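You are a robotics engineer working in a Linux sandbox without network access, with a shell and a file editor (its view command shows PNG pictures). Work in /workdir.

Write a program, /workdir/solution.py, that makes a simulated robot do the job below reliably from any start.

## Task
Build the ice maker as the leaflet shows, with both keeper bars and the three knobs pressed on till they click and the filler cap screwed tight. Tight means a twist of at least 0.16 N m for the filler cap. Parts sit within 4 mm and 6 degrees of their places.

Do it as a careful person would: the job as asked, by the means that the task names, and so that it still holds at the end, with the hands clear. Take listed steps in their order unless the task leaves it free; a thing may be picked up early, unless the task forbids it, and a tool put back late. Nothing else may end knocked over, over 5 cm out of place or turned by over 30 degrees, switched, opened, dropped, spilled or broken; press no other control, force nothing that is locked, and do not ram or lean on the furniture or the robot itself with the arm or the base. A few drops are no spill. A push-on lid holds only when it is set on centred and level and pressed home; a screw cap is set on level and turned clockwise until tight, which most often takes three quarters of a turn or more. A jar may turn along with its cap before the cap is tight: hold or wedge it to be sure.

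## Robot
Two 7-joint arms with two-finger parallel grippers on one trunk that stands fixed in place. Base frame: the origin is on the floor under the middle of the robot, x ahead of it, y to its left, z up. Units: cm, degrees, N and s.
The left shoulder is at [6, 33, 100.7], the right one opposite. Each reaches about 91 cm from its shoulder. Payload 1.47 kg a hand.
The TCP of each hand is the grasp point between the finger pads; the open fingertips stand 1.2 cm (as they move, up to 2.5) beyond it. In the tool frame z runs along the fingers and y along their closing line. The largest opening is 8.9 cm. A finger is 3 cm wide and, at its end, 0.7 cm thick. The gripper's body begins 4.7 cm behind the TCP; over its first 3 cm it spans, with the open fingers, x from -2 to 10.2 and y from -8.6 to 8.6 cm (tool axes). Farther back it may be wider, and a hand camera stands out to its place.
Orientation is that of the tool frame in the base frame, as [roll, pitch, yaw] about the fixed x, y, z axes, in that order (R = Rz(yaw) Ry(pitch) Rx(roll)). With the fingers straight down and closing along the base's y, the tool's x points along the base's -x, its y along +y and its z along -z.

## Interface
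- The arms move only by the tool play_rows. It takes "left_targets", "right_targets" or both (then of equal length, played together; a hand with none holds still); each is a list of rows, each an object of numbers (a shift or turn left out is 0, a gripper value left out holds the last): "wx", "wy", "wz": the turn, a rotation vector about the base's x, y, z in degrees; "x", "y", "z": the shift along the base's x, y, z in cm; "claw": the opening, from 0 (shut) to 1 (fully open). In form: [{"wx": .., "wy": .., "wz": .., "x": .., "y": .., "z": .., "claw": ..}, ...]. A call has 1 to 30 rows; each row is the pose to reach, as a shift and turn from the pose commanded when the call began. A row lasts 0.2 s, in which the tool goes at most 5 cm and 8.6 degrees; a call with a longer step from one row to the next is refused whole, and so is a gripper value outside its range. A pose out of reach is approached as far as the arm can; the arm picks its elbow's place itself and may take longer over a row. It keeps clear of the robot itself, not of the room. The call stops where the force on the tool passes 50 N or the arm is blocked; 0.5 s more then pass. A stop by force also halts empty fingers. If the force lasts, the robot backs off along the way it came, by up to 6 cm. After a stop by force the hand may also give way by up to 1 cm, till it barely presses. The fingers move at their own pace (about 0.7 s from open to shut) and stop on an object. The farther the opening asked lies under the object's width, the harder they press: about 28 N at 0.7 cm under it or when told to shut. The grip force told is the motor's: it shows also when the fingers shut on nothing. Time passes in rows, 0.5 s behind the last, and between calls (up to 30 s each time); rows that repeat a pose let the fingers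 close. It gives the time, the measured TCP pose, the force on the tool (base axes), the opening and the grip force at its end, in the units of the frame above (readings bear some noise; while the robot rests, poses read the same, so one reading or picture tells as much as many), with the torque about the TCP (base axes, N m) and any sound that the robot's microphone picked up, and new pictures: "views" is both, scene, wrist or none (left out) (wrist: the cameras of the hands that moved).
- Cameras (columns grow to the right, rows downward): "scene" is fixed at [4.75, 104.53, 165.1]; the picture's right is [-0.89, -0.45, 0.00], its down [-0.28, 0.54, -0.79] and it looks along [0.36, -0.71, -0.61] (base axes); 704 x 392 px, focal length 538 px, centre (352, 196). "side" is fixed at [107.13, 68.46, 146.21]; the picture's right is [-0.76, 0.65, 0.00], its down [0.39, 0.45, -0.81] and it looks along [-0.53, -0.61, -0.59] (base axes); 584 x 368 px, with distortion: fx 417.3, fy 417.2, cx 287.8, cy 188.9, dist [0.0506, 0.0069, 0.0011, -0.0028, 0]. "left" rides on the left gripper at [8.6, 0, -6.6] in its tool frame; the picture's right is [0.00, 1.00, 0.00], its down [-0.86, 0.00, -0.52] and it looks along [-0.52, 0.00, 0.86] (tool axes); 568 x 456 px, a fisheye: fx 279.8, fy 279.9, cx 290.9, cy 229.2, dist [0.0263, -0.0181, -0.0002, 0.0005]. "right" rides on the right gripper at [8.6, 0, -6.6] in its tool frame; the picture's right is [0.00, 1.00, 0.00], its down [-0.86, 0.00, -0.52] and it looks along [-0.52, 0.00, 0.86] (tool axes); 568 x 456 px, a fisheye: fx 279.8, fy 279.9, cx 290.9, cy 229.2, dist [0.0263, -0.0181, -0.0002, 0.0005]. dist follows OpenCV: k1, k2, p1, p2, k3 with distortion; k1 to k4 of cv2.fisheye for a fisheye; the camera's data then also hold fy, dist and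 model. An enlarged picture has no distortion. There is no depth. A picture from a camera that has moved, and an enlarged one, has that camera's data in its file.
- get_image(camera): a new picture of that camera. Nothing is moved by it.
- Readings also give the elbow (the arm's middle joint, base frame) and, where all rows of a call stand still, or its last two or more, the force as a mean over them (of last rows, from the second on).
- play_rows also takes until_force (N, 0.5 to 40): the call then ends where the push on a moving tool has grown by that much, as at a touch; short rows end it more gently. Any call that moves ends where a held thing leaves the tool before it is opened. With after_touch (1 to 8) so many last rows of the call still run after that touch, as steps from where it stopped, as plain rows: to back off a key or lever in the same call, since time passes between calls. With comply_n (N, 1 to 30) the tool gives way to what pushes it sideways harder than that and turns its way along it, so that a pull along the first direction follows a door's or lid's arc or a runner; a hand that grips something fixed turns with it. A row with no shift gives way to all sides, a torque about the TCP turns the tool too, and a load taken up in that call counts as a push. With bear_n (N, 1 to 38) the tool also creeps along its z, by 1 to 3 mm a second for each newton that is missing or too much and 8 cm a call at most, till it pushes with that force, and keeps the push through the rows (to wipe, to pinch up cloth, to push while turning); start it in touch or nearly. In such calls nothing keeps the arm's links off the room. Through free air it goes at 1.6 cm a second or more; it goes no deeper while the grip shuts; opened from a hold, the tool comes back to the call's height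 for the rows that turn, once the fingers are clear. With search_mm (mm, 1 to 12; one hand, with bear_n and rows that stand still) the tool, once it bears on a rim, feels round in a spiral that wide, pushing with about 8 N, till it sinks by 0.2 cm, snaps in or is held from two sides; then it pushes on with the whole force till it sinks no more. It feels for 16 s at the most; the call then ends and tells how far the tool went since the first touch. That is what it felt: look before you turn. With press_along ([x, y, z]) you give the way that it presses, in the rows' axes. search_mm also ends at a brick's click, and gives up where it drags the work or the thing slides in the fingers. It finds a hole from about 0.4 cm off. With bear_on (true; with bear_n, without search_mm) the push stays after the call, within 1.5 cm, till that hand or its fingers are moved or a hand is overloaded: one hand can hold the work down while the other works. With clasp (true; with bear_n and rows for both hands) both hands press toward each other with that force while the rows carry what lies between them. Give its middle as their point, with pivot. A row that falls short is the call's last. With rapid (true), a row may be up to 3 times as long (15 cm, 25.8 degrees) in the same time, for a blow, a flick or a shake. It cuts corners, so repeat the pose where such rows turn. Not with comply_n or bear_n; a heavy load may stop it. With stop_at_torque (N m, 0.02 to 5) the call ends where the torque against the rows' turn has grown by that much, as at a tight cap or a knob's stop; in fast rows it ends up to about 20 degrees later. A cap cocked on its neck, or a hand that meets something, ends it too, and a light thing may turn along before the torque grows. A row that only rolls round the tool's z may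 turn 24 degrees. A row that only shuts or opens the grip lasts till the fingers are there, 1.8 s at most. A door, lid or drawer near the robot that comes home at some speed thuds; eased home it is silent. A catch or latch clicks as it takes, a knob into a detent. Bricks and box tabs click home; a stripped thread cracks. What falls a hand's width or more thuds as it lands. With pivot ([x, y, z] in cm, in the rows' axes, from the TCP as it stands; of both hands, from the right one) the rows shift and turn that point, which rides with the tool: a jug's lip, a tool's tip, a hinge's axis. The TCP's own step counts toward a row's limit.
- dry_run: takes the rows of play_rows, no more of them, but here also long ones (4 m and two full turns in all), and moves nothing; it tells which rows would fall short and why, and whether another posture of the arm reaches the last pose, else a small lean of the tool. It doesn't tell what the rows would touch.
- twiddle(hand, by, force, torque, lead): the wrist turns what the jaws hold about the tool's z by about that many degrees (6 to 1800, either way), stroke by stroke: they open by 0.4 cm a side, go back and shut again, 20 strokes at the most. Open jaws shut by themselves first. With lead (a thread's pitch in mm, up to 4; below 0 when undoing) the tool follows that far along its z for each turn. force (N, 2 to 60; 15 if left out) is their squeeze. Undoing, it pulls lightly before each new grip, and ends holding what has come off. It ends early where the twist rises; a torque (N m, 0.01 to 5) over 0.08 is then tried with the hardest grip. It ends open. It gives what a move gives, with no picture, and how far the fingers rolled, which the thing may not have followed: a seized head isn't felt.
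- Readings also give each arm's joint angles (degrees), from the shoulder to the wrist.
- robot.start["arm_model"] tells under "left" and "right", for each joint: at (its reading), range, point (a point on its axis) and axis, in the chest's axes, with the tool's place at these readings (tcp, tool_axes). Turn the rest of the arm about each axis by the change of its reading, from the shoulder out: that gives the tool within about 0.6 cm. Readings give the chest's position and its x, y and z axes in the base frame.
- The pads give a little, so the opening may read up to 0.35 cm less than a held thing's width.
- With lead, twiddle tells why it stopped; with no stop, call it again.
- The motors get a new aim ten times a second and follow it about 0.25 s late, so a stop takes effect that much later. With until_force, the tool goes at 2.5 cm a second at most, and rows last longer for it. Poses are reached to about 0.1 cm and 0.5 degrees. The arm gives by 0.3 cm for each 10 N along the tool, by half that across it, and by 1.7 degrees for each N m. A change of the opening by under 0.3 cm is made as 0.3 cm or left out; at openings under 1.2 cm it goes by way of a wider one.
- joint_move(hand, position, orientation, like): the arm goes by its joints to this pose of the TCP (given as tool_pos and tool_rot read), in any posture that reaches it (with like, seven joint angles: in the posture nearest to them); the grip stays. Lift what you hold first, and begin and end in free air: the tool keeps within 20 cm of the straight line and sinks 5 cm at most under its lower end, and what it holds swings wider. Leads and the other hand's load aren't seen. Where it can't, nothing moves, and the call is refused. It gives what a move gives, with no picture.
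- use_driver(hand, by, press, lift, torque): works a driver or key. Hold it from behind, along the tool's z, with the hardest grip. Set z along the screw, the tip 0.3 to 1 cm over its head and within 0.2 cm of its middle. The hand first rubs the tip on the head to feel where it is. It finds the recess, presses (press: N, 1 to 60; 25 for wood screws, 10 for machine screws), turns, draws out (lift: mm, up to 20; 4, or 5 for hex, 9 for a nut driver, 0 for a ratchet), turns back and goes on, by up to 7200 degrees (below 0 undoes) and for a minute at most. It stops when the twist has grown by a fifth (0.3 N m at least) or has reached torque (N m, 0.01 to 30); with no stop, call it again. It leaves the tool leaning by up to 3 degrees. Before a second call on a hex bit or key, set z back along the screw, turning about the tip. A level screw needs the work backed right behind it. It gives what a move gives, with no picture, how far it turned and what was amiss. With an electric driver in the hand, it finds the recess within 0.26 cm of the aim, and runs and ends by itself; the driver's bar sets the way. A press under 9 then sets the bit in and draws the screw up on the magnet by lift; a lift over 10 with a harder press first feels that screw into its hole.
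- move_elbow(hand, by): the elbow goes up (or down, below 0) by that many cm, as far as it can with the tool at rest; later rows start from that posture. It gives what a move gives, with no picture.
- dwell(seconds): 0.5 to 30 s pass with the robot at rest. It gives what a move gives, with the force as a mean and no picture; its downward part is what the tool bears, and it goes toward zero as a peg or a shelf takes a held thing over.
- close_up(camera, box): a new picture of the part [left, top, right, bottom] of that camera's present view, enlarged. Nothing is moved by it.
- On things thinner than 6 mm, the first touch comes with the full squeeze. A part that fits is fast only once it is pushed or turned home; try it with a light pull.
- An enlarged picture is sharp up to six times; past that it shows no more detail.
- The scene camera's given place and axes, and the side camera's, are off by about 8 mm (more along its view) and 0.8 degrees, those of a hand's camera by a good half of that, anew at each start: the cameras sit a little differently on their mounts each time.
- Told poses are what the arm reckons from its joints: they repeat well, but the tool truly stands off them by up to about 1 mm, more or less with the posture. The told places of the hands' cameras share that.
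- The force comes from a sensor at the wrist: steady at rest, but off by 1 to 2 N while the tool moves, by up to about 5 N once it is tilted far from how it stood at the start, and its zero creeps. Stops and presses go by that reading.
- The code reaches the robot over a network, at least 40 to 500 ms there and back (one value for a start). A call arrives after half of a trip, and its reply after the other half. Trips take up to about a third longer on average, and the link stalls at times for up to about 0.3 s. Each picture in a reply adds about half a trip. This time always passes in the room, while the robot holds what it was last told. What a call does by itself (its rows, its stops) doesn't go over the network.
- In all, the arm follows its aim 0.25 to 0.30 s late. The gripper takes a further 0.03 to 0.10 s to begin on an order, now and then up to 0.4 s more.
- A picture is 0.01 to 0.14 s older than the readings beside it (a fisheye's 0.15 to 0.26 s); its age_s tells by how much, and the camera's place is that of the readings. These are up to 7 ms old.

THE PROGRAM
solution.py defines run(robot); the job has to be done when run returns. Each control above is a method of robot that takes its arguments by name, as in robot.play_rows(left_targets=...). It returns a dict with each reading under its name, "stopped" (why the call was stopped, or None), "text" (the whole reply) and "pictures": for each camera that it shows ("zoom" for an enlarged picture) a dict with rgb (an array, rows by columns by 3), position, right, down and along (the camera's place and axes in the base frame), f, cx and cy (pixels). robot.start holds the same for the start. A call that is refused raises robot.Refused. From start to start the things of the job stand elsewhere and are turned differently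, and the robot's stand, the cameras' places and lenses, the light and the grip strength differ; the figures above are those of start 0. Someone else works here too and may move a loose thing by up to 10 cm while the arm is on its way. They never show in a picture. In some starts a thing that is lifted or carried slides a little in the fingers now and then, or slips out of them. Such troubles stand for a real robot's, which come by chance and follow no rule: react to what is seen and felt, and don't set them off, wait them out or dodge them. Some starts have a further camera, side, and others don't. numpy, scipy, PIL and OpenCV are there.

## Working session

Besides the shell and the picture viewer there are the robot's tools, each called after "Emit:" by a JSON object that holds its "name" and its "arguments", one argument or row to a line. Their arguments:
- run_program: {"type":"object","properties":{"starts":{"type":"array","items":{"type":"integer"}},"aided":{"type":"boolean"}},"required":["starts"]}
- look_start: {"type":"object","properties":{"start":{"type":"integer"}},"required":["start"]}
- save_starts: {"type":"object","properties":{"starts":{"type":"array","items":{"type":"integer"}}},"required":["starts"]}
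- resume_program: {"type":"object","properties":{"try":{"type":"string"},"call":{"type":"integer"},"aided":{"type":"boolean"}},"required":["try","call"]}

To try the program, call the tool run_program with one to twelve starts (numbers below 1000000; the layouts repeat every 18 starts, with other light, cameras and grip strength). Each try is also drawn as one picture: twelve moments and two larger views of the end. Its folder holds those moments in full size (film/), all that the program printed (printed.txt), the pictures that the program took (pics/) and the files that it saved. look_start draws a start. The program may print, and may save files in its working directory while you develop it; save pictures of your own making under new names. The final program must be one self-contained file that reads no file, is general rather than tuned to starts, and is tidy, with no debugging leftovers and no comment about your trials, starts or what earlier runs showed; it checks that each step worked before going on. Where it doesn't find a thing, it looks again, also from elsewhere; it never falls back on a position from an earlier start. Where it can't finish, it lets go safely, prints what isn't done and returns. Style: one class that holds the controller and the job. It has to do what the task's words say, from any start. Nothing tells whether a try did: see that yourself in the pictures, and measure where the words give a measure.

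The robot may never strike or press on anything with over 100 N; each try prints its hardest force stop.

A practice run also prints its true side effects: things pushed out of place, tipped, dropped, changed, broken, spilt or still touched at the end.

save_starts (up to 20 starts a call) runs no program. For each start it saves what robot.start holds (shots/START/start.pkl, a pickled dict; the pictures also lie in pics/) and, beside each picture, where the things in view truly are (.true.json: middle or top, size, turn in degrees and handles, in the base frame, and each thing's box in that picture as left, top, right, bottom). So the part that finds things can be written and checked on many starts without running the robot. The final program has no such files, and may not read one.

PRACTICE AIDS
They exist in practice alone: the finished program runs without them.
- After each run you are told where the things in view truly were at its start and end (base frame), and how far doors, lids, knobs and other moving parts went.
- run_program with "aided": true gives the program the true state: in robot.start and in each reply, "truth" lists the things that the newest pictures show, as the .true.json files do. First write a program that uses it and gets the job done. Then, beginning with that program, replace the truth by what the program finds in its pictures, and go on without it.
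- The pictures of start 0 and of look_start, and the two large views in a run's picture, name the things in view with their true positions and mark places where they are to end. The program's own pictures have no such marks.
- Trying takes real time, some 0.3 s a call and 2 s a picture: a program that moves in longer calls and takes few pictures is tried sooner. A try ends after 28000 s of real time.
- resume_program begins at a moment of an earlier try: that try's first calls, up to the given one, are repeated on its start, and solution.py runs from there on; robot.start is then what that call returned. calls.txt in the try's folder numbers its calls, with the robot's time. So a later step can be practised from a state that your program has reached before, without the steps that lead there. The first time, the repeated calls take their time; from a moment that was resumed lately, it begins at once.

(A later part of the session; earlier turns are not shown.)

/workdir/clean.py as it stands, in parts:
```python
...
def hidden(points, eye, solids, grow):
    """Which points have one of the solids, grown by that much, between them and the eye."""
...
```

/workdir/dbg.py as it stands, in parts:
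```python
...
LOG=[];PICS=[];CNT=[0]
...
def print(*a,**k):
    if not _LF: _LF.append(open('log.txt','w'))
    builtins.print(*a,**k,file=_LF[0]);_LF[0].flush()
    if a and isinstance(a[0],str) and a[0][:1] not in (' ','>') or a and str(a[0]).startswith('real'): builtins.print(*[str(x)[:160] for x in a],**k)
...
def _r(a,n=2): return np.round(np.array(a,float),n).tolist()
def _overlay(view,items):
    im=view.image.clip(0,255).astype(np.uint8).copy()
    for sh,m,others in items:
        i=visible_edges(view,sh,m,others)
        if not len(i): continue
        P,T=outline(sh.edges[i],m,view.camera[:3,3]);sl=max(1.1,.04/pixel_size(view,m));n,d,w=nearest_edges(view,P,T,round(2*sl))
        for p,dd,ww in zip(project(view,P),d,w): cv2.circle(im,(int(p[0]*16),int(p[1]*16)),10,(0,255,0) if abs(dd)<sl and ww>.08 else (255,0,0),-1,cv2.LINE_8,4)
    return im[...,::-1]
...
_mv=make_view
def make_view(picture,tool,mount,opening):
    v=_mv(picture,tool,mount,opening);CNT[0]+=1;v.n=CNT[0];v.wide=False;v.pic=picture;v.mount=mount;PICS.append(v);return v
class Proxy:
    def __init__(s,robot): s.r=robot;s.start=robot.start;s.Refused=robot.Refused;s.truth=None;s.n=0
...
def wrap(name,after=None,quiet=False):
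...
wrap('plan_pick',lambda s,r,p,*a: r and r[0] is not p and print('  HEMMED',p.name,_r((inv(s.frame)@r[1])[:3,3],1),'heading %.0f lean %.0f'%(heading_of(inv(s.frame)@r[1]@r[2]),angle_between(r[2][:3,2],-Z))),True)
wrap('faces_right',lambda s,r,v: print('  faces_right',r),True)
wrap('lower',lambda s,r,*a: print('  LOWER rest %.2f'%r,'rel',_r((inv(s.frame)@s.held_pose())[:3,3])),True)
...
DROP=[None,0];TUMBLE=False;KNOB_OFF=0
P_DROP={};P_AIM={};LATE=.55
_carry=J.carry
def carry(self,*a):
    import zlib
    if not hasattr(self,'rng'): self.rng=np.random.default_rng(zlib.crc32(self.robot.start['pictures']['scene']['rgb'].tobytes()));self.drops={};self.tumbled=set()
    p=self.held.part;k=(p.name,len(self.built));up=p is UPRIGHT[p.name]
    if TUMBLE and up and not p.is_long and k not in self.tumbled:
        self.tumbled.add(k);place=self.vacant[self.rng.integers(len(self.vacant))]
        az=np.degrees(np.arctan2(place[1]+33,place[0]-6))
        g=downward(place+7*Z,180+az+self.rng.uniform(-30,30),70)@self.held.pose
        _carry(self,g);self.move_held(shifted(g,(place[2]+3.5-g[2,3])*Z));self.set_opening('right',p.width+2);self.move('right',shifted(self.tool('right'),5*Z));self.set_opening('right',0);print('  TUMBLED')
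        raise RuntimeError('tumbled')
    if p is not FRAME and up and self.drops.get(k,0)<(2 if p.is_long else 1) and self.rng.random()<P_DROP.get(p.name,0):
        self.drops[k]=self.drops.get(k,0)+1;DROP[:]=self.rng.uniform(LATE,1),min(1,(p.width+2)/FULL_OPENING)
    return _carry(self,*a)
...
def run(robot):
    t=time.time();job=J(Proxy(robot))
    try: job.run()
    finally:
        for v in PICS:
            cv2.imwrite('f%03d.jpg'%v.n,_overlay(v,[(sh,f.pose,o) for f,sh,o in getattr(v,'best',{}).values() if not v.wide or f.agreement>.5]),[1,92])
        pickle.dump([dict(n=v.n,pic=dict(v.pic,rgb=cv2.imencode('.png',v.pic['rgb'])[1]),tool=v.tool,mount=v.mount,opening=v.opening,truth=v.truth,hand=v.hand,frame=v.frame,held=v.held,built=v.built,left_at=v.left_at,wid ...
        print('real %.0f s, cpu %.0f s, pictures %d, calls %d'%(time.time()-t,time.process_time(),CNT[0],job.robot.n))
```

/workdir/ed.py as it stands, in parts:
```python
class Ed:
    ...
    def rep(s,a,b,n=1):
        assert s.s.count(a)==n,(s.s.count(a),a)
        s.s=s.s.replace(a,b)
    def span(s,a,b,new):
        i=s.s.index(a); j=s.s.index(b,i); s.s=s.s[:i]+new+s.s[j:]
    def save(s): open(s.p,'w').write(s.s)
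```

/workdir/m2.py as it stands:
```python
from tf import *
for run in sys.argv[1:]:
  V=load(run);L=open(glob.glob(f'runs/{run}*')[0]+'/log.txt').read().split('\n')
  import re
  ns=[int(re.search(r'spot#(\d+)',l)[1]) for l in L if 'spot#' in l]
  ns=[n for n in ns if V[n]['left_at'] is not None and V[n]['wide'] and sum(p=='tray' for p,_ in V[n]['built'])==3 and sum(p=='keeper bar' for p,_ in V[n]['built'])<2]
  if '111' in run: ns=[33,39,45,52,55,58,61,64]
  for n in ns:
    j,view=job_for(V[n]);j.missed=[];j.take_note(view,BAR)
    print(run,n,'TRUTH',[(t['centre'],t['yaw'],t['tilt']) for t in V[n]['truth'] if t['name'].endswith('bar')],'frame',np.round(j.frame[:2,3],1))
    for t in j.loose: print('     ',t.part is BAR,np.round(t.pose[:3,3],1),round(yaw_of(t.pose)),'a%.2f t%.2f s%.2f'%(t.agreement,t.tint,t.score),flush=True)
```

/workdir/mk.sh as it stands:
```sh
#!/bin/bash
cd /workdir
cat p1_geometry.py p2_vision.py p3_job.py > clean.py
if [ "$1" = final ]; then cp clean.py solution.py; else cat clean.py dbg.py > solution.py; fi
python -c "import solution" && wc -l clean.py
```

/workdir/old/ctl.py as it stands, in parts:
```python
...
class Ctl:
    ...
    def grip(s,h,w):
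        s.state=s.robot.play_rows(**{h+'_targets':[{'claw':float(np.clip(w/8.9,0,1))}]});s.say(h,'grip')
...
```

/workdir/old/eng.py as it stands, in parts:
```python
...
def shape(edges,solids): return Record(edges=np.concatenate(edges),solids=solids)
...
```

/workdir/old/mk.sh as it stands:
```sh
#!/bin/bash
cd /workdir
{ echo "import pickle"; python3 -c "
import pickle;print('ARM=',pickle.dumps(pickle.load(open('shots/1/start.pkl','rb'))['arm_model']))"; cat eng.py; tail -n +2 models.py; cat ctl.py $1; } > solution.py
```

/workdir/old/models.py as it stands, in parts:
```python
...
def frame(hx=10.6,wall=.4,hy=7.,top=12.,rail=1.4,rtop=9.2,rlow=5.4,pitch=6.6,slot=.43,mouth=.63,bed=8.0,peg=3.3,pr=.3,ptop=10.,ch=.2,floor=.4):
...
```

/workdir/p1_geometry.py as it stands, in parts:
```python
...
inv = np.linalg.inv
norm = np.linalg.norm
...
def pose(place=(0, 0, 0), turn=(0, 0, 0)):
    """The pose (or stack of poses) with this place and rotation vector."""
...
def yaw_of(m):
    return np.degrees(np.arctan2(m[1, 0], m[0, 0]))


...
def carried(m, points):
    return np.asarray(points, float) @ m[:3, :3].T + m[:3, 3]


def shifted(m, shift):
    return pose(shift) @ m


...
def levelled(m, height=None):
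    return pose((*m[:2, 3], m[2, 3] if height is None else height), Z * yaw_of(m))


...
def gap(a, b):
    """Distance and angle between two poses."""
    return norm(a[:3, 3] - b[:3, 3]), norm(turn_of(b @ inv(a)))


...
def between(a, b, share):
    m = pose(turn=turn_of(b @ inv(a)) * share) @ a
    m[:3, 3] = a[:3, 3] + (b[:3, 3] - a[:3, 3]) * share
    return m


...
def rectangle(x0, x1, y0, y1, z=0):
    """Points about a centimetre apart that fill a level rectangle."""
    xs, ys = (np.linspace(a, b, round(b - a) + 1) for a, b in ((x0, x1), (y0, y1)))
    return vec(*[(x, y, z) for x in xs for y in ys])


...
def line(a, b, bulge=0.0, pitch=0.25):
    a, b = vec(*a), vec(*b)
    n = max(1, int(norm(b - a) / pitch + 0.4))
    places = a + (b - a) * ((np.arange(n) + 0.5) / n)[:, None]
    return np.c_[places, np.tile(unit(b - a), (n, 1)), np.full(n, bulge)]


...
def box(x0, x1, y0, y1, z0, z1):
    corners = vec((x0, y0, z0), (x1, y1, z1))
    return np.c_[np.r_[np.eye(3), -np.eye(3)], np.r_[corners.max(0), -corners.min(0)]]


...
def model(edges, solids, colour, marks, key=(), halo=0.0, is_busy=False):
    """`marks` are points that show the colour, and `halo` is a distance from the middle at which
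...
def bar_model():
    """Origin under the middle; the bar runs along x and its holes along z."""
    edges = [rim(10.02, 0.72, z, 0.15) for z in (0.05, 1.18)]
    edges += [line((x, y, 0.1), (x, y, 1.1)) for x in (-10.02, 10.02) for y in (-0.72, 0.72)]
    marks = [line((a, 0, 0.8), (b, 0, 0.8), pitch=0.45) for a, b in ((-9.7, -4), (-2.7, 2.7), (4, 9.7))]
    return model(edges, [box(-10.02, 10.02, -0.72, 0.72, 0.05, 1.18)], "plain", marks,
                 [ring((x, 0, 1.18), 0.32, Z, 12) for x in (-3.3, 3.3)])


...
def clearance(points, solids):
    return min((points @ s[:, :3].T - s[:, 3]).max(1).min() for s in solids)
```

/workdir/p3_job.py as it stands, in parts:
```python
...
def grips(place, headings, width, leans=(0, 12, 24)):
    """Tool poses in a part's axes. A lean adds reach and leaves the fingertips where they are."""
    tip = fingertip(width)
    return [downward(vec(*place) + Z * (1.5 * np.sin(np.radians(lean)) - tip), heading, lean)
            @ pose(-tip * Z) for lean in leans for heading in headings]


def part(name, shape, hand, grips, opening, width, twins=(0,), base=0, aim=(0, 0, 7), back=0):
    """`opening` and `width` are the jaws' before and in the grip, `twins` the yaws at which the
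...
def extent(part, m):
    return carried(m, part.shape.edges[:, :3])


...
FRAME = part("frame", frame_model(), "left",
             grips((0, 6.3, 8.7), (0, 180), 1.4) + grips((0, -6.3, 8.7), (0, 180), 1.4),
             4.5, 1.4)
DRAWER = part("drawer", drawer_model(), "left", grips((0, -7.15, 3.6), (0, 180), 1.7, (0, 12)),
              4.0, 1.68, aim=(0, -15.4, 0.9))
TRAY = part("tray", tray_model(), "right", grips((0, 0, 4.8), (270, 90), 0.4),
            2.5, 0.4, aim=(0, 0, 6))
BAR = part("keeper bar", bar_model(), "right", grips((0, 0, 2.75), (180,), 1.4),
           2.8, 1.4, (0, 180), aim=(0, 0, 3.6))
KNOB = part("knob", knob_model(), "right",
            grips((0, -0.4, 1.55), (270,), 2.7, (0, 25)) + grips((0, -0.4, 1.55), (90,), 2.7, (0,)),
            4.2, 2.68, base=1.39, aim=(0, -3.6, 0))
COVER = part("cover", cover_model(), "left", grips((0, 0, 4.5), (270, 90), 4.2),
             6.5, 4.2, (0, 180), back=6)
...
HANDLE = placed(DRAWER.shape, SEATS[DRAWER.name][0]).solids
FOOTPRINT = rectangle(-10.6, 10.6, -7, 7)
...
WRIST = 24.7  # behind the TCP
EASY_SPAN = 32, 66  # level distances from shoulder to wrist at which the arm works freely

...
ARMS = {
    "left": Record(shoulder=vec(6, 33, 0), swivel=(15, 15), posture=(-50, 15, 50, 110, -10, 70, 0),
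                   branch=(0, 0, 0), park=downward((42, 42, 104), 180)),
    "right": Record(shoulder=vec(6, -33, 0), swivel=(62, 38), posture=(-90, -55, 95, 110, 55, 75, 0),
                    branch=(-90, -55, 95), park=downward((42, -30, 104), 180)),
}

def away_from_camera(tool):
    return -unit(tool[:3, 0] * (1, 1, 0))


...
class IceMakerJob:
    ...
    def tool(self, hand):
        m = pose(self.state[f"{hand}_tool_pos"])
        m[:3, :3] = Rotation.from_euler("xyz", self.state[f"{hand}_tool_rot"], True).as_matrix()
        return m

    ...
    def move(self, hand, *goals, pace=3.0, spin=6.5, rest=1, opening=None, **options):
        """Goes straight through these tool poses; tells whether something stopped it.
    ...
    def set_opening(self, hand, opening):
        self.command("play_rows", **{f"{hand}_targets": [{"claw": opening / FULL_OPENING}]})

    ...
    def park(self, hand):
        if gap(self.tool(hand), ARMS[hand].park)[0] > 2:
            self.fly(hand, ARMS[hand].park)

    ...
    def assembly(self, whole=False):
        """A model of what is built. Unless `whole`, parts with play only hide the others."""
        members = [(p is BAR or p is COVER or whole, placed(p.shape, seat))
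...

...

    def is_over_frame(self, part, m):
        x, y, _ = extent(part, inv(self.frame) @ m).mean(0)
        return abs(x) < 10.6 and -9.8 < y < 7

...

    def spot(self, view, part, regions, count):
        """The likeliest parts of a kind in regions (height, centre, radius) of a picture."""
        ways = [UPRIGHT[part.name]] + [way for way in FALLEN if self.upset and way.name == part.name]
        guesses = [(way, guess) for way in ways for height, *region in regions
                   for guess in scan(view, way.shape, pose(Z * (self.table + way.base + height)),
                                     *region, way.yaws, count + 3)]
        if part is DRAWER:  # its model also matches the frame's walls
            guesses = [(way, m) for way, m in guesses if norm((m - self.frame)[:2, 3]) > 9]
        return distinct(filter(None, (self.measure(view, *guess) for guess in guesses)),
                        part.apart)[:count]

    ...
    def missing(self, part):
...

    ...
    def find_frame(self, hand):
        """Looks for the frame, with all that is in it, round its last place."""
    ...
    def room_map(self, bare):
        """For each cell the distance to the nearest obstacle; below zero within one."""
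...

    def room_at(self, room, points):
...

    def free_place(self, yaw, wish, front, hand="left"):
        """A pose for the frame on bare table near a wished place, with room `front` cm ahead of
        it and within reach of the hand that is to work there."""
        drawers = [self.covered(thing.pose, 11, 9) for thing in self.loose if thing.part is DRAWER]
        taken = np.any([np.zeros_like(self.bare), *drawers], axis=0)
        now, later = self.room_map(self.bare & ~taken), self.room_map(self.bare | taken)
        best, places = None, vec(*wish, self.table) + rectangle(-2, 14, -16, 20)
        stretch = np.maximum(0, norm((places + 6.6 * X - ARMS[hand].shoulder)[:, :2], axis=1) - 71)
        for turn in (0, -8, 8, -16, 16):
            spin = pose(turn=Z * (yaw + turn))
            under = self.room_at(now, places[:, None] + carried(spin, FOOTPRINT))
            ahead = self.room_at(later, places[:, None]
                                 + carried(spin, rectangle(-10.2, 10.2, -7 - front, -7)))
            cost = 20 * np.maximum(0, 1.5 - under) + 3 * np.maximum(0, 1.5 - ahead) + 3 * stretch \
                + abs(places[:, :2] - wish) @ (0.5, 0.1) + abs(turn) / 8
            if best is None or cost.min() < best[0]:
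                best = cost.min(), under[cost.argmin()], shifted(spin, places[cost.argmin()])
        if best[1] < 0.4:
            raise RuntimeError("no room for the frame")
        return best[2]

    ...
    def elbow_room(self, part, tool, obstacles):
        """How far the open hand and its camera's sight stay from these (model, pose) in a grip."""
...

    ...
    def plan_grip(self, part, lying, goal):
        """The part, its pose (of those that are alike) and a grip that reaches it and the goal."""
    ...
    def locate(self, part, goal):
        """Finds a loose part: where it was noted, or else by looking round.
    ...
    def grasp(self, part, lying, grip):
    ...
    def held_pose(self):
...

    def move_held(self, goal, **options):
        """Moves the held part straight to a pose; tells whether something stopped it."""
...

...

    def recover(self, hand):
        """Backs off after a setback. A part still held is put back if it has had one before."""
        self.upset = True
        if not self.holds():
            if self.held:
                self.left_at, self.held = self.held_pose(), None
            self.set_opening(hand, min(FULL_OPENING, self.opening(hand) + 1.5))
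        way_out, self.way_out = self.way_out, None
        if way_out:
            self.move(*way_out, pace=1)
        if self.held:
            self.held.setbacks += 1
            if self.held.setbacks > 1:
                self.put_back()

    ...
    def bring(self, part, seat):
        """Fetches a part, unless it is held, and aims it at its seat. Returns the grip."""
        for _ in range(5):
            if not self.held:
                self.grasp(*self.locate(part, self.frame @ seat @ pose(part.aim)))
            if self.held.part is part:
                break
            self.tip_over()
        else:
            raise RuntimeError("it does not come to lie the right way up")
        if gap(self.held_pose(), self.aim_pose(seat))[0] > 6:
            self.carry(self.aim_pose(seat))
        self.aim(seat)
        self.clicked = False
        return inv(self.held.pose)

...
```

```bash
cd /workdir; cat > e3.py <<'E'
from ed import Ed
e=Ed('p1_geometry.py')
e.rep('''    marks = [line((a, 0, 0.8), (b, 0, 0.8), pitch=0.45) for a, b in ((-9.7, -4), (-2.7, 2.7), (4, 9.7))]
    return model(edges, [box(-10.02, 10.02, -0.72, 0.72, 0.05, 1.18)], "plain", marks,
''','''    return model(edges, [box(-10.02, 10.02, -0.72, 0.72, 0.05, 1.18)], "plain",
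                 [line((-9.7, 0.4, 0.8), (9.7, 0.4, 0.8), pitch=0.4)],
''')
e.save()
e=Ed('p3_job.py')
e.span('''    def is_over_frame(self, part, m):
''','''    def spot(self, view, part, regions, count):
''','''    def is_over_frame(self, part, m, front=7):
        x, y, _ = extent(part, inv(self.frame) @ m).mean(0)
        return abs(x) < 10.6 and -front < y < 7

    def can_rest(self, found):
        """Whether a find lies on something. The bar's model matches many long edges of the frame,
        so a bar up there must also be grey all along and be borne on both sides of its middle."""
        points = extent(found.part, inv(self.frame) @ found.pose)
        is_bar, along = found.part.name == BAR.name, found.part.shape.edges[:, 0]
        if points[:, 2].min() < 4.5:
            return not (is_bar and self.is_over_frame(found.part, found.pose))
        sides = (points[along < 1], points[along > -1]) if is_bar else (points,)
        return (self.is_over_frame(found.part, found.pose, 9.8) and (not is_bar or found.tint > 0.94)
                and all(clearance(side, self.assembly().solids) < 0.9 for side in sides))

    def is_illusion(self, view, found):
        """Whether a find is a piece of the assembly, or lies where it cannot be."""
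        name, back = found.part.name, inv(self.frame)
        seats = [self.frame @ seat for kind, seat in self.built if kind.name == name]
        marks = carried(back @ found.pose, found.part.shape.marks)
        behind = hidden(marks, carried(back, view.camera[:3, 3]), self.assembly().solids, 0.05)
        return (behind.mean() > 0.6 or any(gap(found.pose, seat)[0] < 2.5 for seat in seats)
                or (name == KNOB.name and clearance(marks, HANDLE) < 0.3)
                or sum(gap(found.pose, m)[0] < 1 for m in self.missed) > 1
                or not self.can_rest(found))

''')
e.save()
E
cat ed.py; PYTHONPATH=/workdir python e3.py; grep -n "def spot" p3_job.py; ./mk.sh
(python m2.py 026_start111 021_start56 023_start88 > /tmp/a.txt 2>&1 &  python m2.py 023_start90 > /tmp/b.txt 2>&1; wait); cat /tmp/a.txt /tmp/b.txt
```

```text
class Ed:
    def __init__(s,p): s.p=p; s.s=open(p).read()
    def rep(s,a,b,n=1):
        assert s.s.count(a)==n,(s.s.count(a),a)
        s.s=s.s.replace(a,b)
    def span(s,a,b,new):
        i=s.s.index(a); j=s.s.index(b,i); s.s=s.s[:i]+new+s.s[j:]
    def save(s): open(s.p,'w').write(s.s)
449:    def spot(self, view, part, regions, count):
1821 clean.py
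026_start111 33 TRUTH [([47.2, 12.3, 83.8], -180.0, 0), ([47.3, -5.2, 74.6], -176.0, 0)] frame [47.2  5.9]
      True [47.3 -5.3 74. ] 4 a0.73 t1.00 s1.10
      False [35.1 -3.  78. ] -90 a0.75 t1.00 s1.08
026_start111 39 TRUTH [([47.2, 12.3, 83.8], -180.0, 0), ([47.3, -5.2, 74.6], -176.0, 0)] frame [47.2  5.9]
      True [47.2 -5.3 74. ] 4 a0.73 t1.00 s1.10
      False [34.1 -3.4 75.9] -90 a0.73 t1.00 s1.04
026_start111 45 TRUTH [([47.2, 12.3, 83.8], -180.0, 0), ([47.3, -5.2, 74.6], -176.0, 0)] frame [47.2  6. ]
      True [47.2 -5.4 74. ] 4 a0.75 t1.00 s1.13
      False [35.1 -3.2 78.3] -90 a0.71 t1.00 s1.01
026_start111 52 TRUTH [([47.2, 12.6, 83.8], -180.0, 0), ([47.3, -5.2, 74.6], -176.0, 0)] frame [47.2  6.2]
      True [47.2 -5.3 74. ] 4 a1.00 t1.00 s1.36
      True [40.6 -5.7 75.3] 4 a0.76 t0.88 s1.05
026_start111 55 TRUTH [([47.2, 13.0, 83.8], -180.0, 0), ([47.3, -5.2, 74.6], -176.0, 0)] frame [47.2  6.6]
      True [47.3 -5.4 74. ] 4 a0.73 t1.00 s1.11
      False [33.6 -5.5 74.3] -91 a0.75 t1.00 s1.02
026_start111 58 TRUTH [([47.2, 13.0, 83.8], -180.0, 0), ([47.3, -5.2, 74.6], -176.0, 0)] frame [47.2  6.8]
      True [47.2 -5.3 74. ] 4 a0.73 t1.00 s1.10
      False [34.9 -2.9 77.7] -90 a0.70 t1.00 s1.00
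026_start111 61 TRUTH [([47.2, 13.0, 83.8], -180.0, 0), ([47.3, -5.2, 74.6], -176.0, 0)] frame [47.2  6.8]
      True [47.2 -5.3 74. ] 4 a0.82 t1.00 s1.19
      False [47.8 11.8 85.8] -177 a0.98 t1.00 s1.04
026_start111 64 TRUTH [([47.2, 13.7, 83.8], -180.0, 0), ([47.3, -5.2, 74.6], -176.0, 0)] frame [47.2  7.3]
      True [47.2 -5.4 74. ] 4 a0.75 t1.00 s1.12
      False [ 35.  -10.1  78. ] -91 a0.72 t1.00 s0.99
021_start56 45 TRUTH [([61.4, -20.3, 75.4], -98.0, 0), ([57.5, -22.7, 75.4], -89.0, 0)] frame [57.   6.1]
      True [ 57.5 -22.7  74.8] 91 a0.97 t1.00 s1.31
      True [ 61.4 -20.3  74.8] 82 a0.96 t1.00 s1.29
      True [ 57.4 -16.2  74.8] 91 a0.75 t0.97 s1.04
023_start90 45 TRUTH [([56.6, 11.3, 83.8], 179.0, 0), ([56.5, 0.8, 83.4], 179.0, 0)] frame [56.5  5.1]
      True [56.5  0.8 83. ] -1 a0.98 t1.00 s1.34
      False [46.2  2.2 81.3] 90 a0.82 t1.00 s1.14
023_start90 48 TRUTH [([56.6, 11.3, 83.8], 179.0, 0), ([56.5, 0.8, 83.4], 179.0, 0)] frame [56.5  5.1]
      True [56.5  0.8 83. ] -1 a0.98 t1.00 s1.34
      False [46.2  2.  81.3] 90 a0.76 t1.00 s1.08
023_start90 51 TRUTH [([56.6, 11.3, 83.8], 179.0, 0), ([56.5, 0.8, 83.4], 179.0, 0)] frame [56.5  5.1]
      True [56.5  0.8 83. ] -1 a0.99 t1.00 s1.36
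      False [46.1  2.1 81. ] 89 a0.75 t1.00 s1.08
023_start90 54 TRUTH [([56.6, 11.3, 83.8], 179.0, 0), ([56.5, 0.8, 83.4], 179.0, 0)] frame [56.5  5.1]
      True [56.5  0.8 82.9] -1 a1.00 t1.00 s1.37
      False [46.   2.4 80.9] 89 a0.82 t1.00 s1.13
023_start90 57 TRUTH [([56.6, 11.3, 83.8], 179.0, 0), ([56.5, 0.8, 83.4], 179.0, 0)] frame [56.5  5.1]
      True [56.5  0.8 82.8] -1 a1.00 t1.00 s1.36
      False [46.3  2.9 81.5] 89 a0.79 t1.00 s1.08
023_start90 64 TRUTH [([56.7, 11.5, 83.8], 179.0, 0), ([56.6, 1.0, 83.4], 179.0, 0)] frame [56.6  5.3]
      True [56.6  1.1 82.8] -1 a0.96 t1.00 s1.32
      False [47.  -0.2 83.6] 89 a0.75 t0.99 s1.09
023_start90 77 TRUTH [([57.1, 12.1, 83.8], 179.0, 0), ([56.8, 1.7, 83.4], 179.0, 0)] frame [57.   5.8]
      False [57.  22.8 75.4] 172 a0.96 t1.00 s1.07
      False [61.  22.2 75.4] 171 a0.95 t1.00 s1.07
023_start90 79 TRUTH [([57.1, 12.1, 83.8], 179.0, 0), ([56.8, 1.7, 83.4], 179.0, 0)] frame [57.   5.8]
023_start90 86 TRUTH [([57.1, 12.1, 83.8], 179.0, 0), ([56.8, 1.7, 83.4], 179.0, 0)] frame [57.1  5.8]
      False [60.8 21.1 77.6] -9 a0.73 t1.00 s1.00
      False [59.5 -8.2 77.7] -2 a0.70 t1.00 s0.97
```

```bash
cd /workdir; cat > e3.py <<'E'
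from ed import Ed
e=Ed('p3_job.py')
e.rep('''DRAWER = part("drawer"''','''FRAME_BY_WALL = part(FRAME.name, FRAME.shape, "left",
                     [grip for x in (-10.4, 10.4) for grip in grips((x, 0, 12.6), (90, 270), 0.4, (0,))],
                     2.5, 0.4)
DRAWER = part("drawer"''')
e.rep('''EASY_SPAN = 32, 66''','''WORK_RANGE = 71  # level distance from a shoulder within which the seats are to lie
EASY_SPAN = 32, 66''')
e.rep('''        stretch = np.maximum(0, norm((places + 6.6 * X - ARMS[hand].shoulder)[:, :2], axis=1) - 71)
''','''        stretch = overreach(hand, places)
''')
e.rep('''def away_from_camera(tool):''','''def overreach(hand, places):
    """By how much the far seats of a frame that stands at these places are out of a hand's range."""
    return np.maximum(0, norm((places + 6.6 * X - ARMS[hand].shoulder)[..., :2], axis=-1) - WORK_RANGE)


def away_from_camera(tool):''')
e.rep('''    def recover(self, hand):
''','''    def make_room(self, part, lying, grip):
        """Drags the frame away from a part that lies too near it for its grip. Tells whether it did."""
        def hand_room(frame):
            return self.elbow_room(part, lying @ grip, [(shape, frame)])

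        def is_free(frame):
            return (self.room_at(room, carried(frame, FOOTPRINT)) > 0.4
                    and not self.is_over_frame(part, self.frame @ inv(frame) @ lying, 7.5))

        shape, room = self.assembly(), self.room_map(self.bare)
        if hand_room(self.frame) > 0 or self.is_over_frame(part, lying) or not self.missing(COVER):
            return False
        goals = [shifted(self.frame, shift) for shift in sorted(rectangle(0, 16, -12, 16), key=norm)]
        goals = (goal for goal in goals if overreach(part.hand, goal[:3, 3]) < 3
                 and all(is_free(between(self.frame, goal, share)) for share in (0.1, 0.5, 1))
                 and hand_room(goal) > 0.6)
        goal, plan = next(goals, None), self.plan_grip(FRAME_BY_WALL, self.frame, None)
        if goal is None or not plan:
            return False
        self.loose.append(Record(part=part, pose=lying, score=2))
        self.park("right")
        try:
            self.grasp(*plan)
            self.move_held(goal, pace=0.5, until_force=15)
            self.frame = levelled(self.held_pose(), self.table)
        finally:
            self.held = self.way_out = None
            self.set_opening("left", FRAME_BY_WALL.opening)
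            self.park("left")
        self.find_frame(part.hand)
        return True

    def recover(self, hand):
''')
e.rep('''                self.grasp(*self.locate(part, self.frame @ seat @ pose(part.aim)))
''','''                plan = self.locate(part, self.frame @ seat @ pose(part.aim))
                if self.make_room(*plan):
                    continue
                self.grasp(*plan)
''')
e.save()
e=Ed('dbg.py')
e.rep("""    v=_mv(picture,tool,mount,opening);CNT[0]+=1;v.n=CNT[0];v.wide=False;v.pic=picture;v.mount=mount;PICS.append(v);return v
""","""    while len(PICS)>6: _flush(PICS.pop(0))
    v=_mv(picture,tool,mount,opening);CNT[0]+=1;v.n=CNT[0];v.wide=False;v.pic=picture;v.mount=mount;PICS.append(v);return v
def _flush(v):
    cv2.imwrite('f%03d.jpg'%v.n,_overlay(v,[(sh,f.pose,o) for f,sh,o in getattr(v,'best',{}).values() if not v.wide or f.agreement>.5]),[1,92])
    LOG.append(dict(n=v.n,pic=dict(v.pic,rgb=cv2.imencode('.png',v.pic['rgb'])[1]),tool=v.tool,mount=v.mount,opening=v.opening,truth=v.truth,hand=v.hand,frame=v.frame,held=v.held,built=v.built,left_at=v.left_at,wide=v.wide,best={k:f.pose for k,(f,_,_) in getattr(v,'best',{}).items()}))
""")
e.span("        for v in PICS:\n","        print('real","""        for v in PICS: _flush(v)
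        pickle.dump(LOG,open('views.pkl','wb'))
""")
e.rep("pictures %d, calls %d'%(time.time()-t,time.process_time(),CNT[0],job.robot.n))","pictures %d, calls %d, %d MB'%(time.time()-t,time.process_time(),CNT[0],job.robot.n,__import__('resource').getrusage(0).ru_maxrss//1024))")
e.rep("wrap('faces_right'","wrap('make_room',lambda s,r,p,*a: r and print('  MADE ROOM',_r(s.frame[:3,3]),round(yaw_of(s.frame),1)),True)\nwrap('faces_right'")
e.save()
E
PYTHONPATH=/workdir python e3.py; ./mk.sh; (python mock.py 0 12 > /tmp/a.txt 2>&1 & python mock.py 12 24 > /tmp/b.txt 2>&1; wait); cat /tmp/a.txt /tmp/b.txt
```

```text
1865 clean.py
0 edge 39 F(60,8,-170) ok  9s
1 edge 36 F(64,7,-28) ok  9s
2 edge 32 F(51,11,82) ok  10s
3 edge 29 F(49,8,6) ok ['grasp: HEMMED knob [ -6.9 -16.2   2.2] yaw 75', 'knob: hand under table'] 10s
4 edge 44 F(62,11,-44) ok  9s
5 edge 41 F(69,12,-96) ok ['carry frame: frame hits cover'] 9s
6 edge 37 F(62,7,65) ok  9s
7 edge 38 F(59,7,134) ok  9s
8 edge 33 F(55,11,-17) ok  9s
9 edge 42 F(68,13,150) ok  8s
10 edge 44 F(69,15,-27) ok  13s
11 edge 30 F(48,4,154) ok  9s
12 edge 32 F(52,7,-97) ok  9s
13 edge 42 F(63,3,161) ok  9s
14 edge 42 F(68,12,17) ok  9s
15 edge 39 F(65,7,-15) ok  8s
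16 edge 37 F(63,5,70) ok  9s
17 edge 42 F(64,11,85) ok  10s
18 edge 35 F(59,11,-9) ok  9s
19 edge 35 F(54,7,79) ok  8s
20 edge 33 F(56,8,179) ok  9s
21 edge 41 F(60,11,173) ok  9s
22 edge 34 F(59,9,176) ok  9s
23 edge 39 F(59,5,78) ok  9s
```

```bash
cd /workdir; cat > e3.py <<'E'
from ed import Ed
e=Ed('dbg.py')
e.rep("P_DROP={};P_AIM={};LATE=.55","P_DROP={};P_AIM={};LATE=.55;P_HEM={'keeper bar':.6,'tray':.2,'knob':.25}")
e.rep("""    if p is not FRAME and up and self.drops""","""    if up and k not in self.tumbled and (self.tumbled.add(k) or self.rng.random()<P_HEM.get(p.name,0)):
        u=self.rng.uniform
        if p is BAR: rel=pose((u(-2,2),u(-14,-10.6),10),Z*u(-5,5))
        elif p is TRAY: rel=pose((u(14,15.5),u(-6,2),9),Z*u(-6,6))
        else: rel=pose([(u(12.6,13.5),u(-5,5),11),(u(-8,8),u(9,10),11)][self.rng.integers(2)],Z*u(-10,10))
        _carry(self,self.frame@rel);print('  DROP hemmed',_r((inv(self.frame)@self.held_pose())[:3,3]))
        self.set_opening(p.hand,p.width+2);self.move(p.hand,shifted(self.tool(p.hand),2*Z));self.set_opening(p.hand,0);self.held.pose=self.held.pose@pose(-2*Z)
        raise RuntimeError('it slipped out (emulated)')
    if p is not FRAME and up and self.drops""")
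e.save()
E
PYTHONPATH=/workdir python e3.py; ./mk.sh
```

```text
1865 clean.py
```

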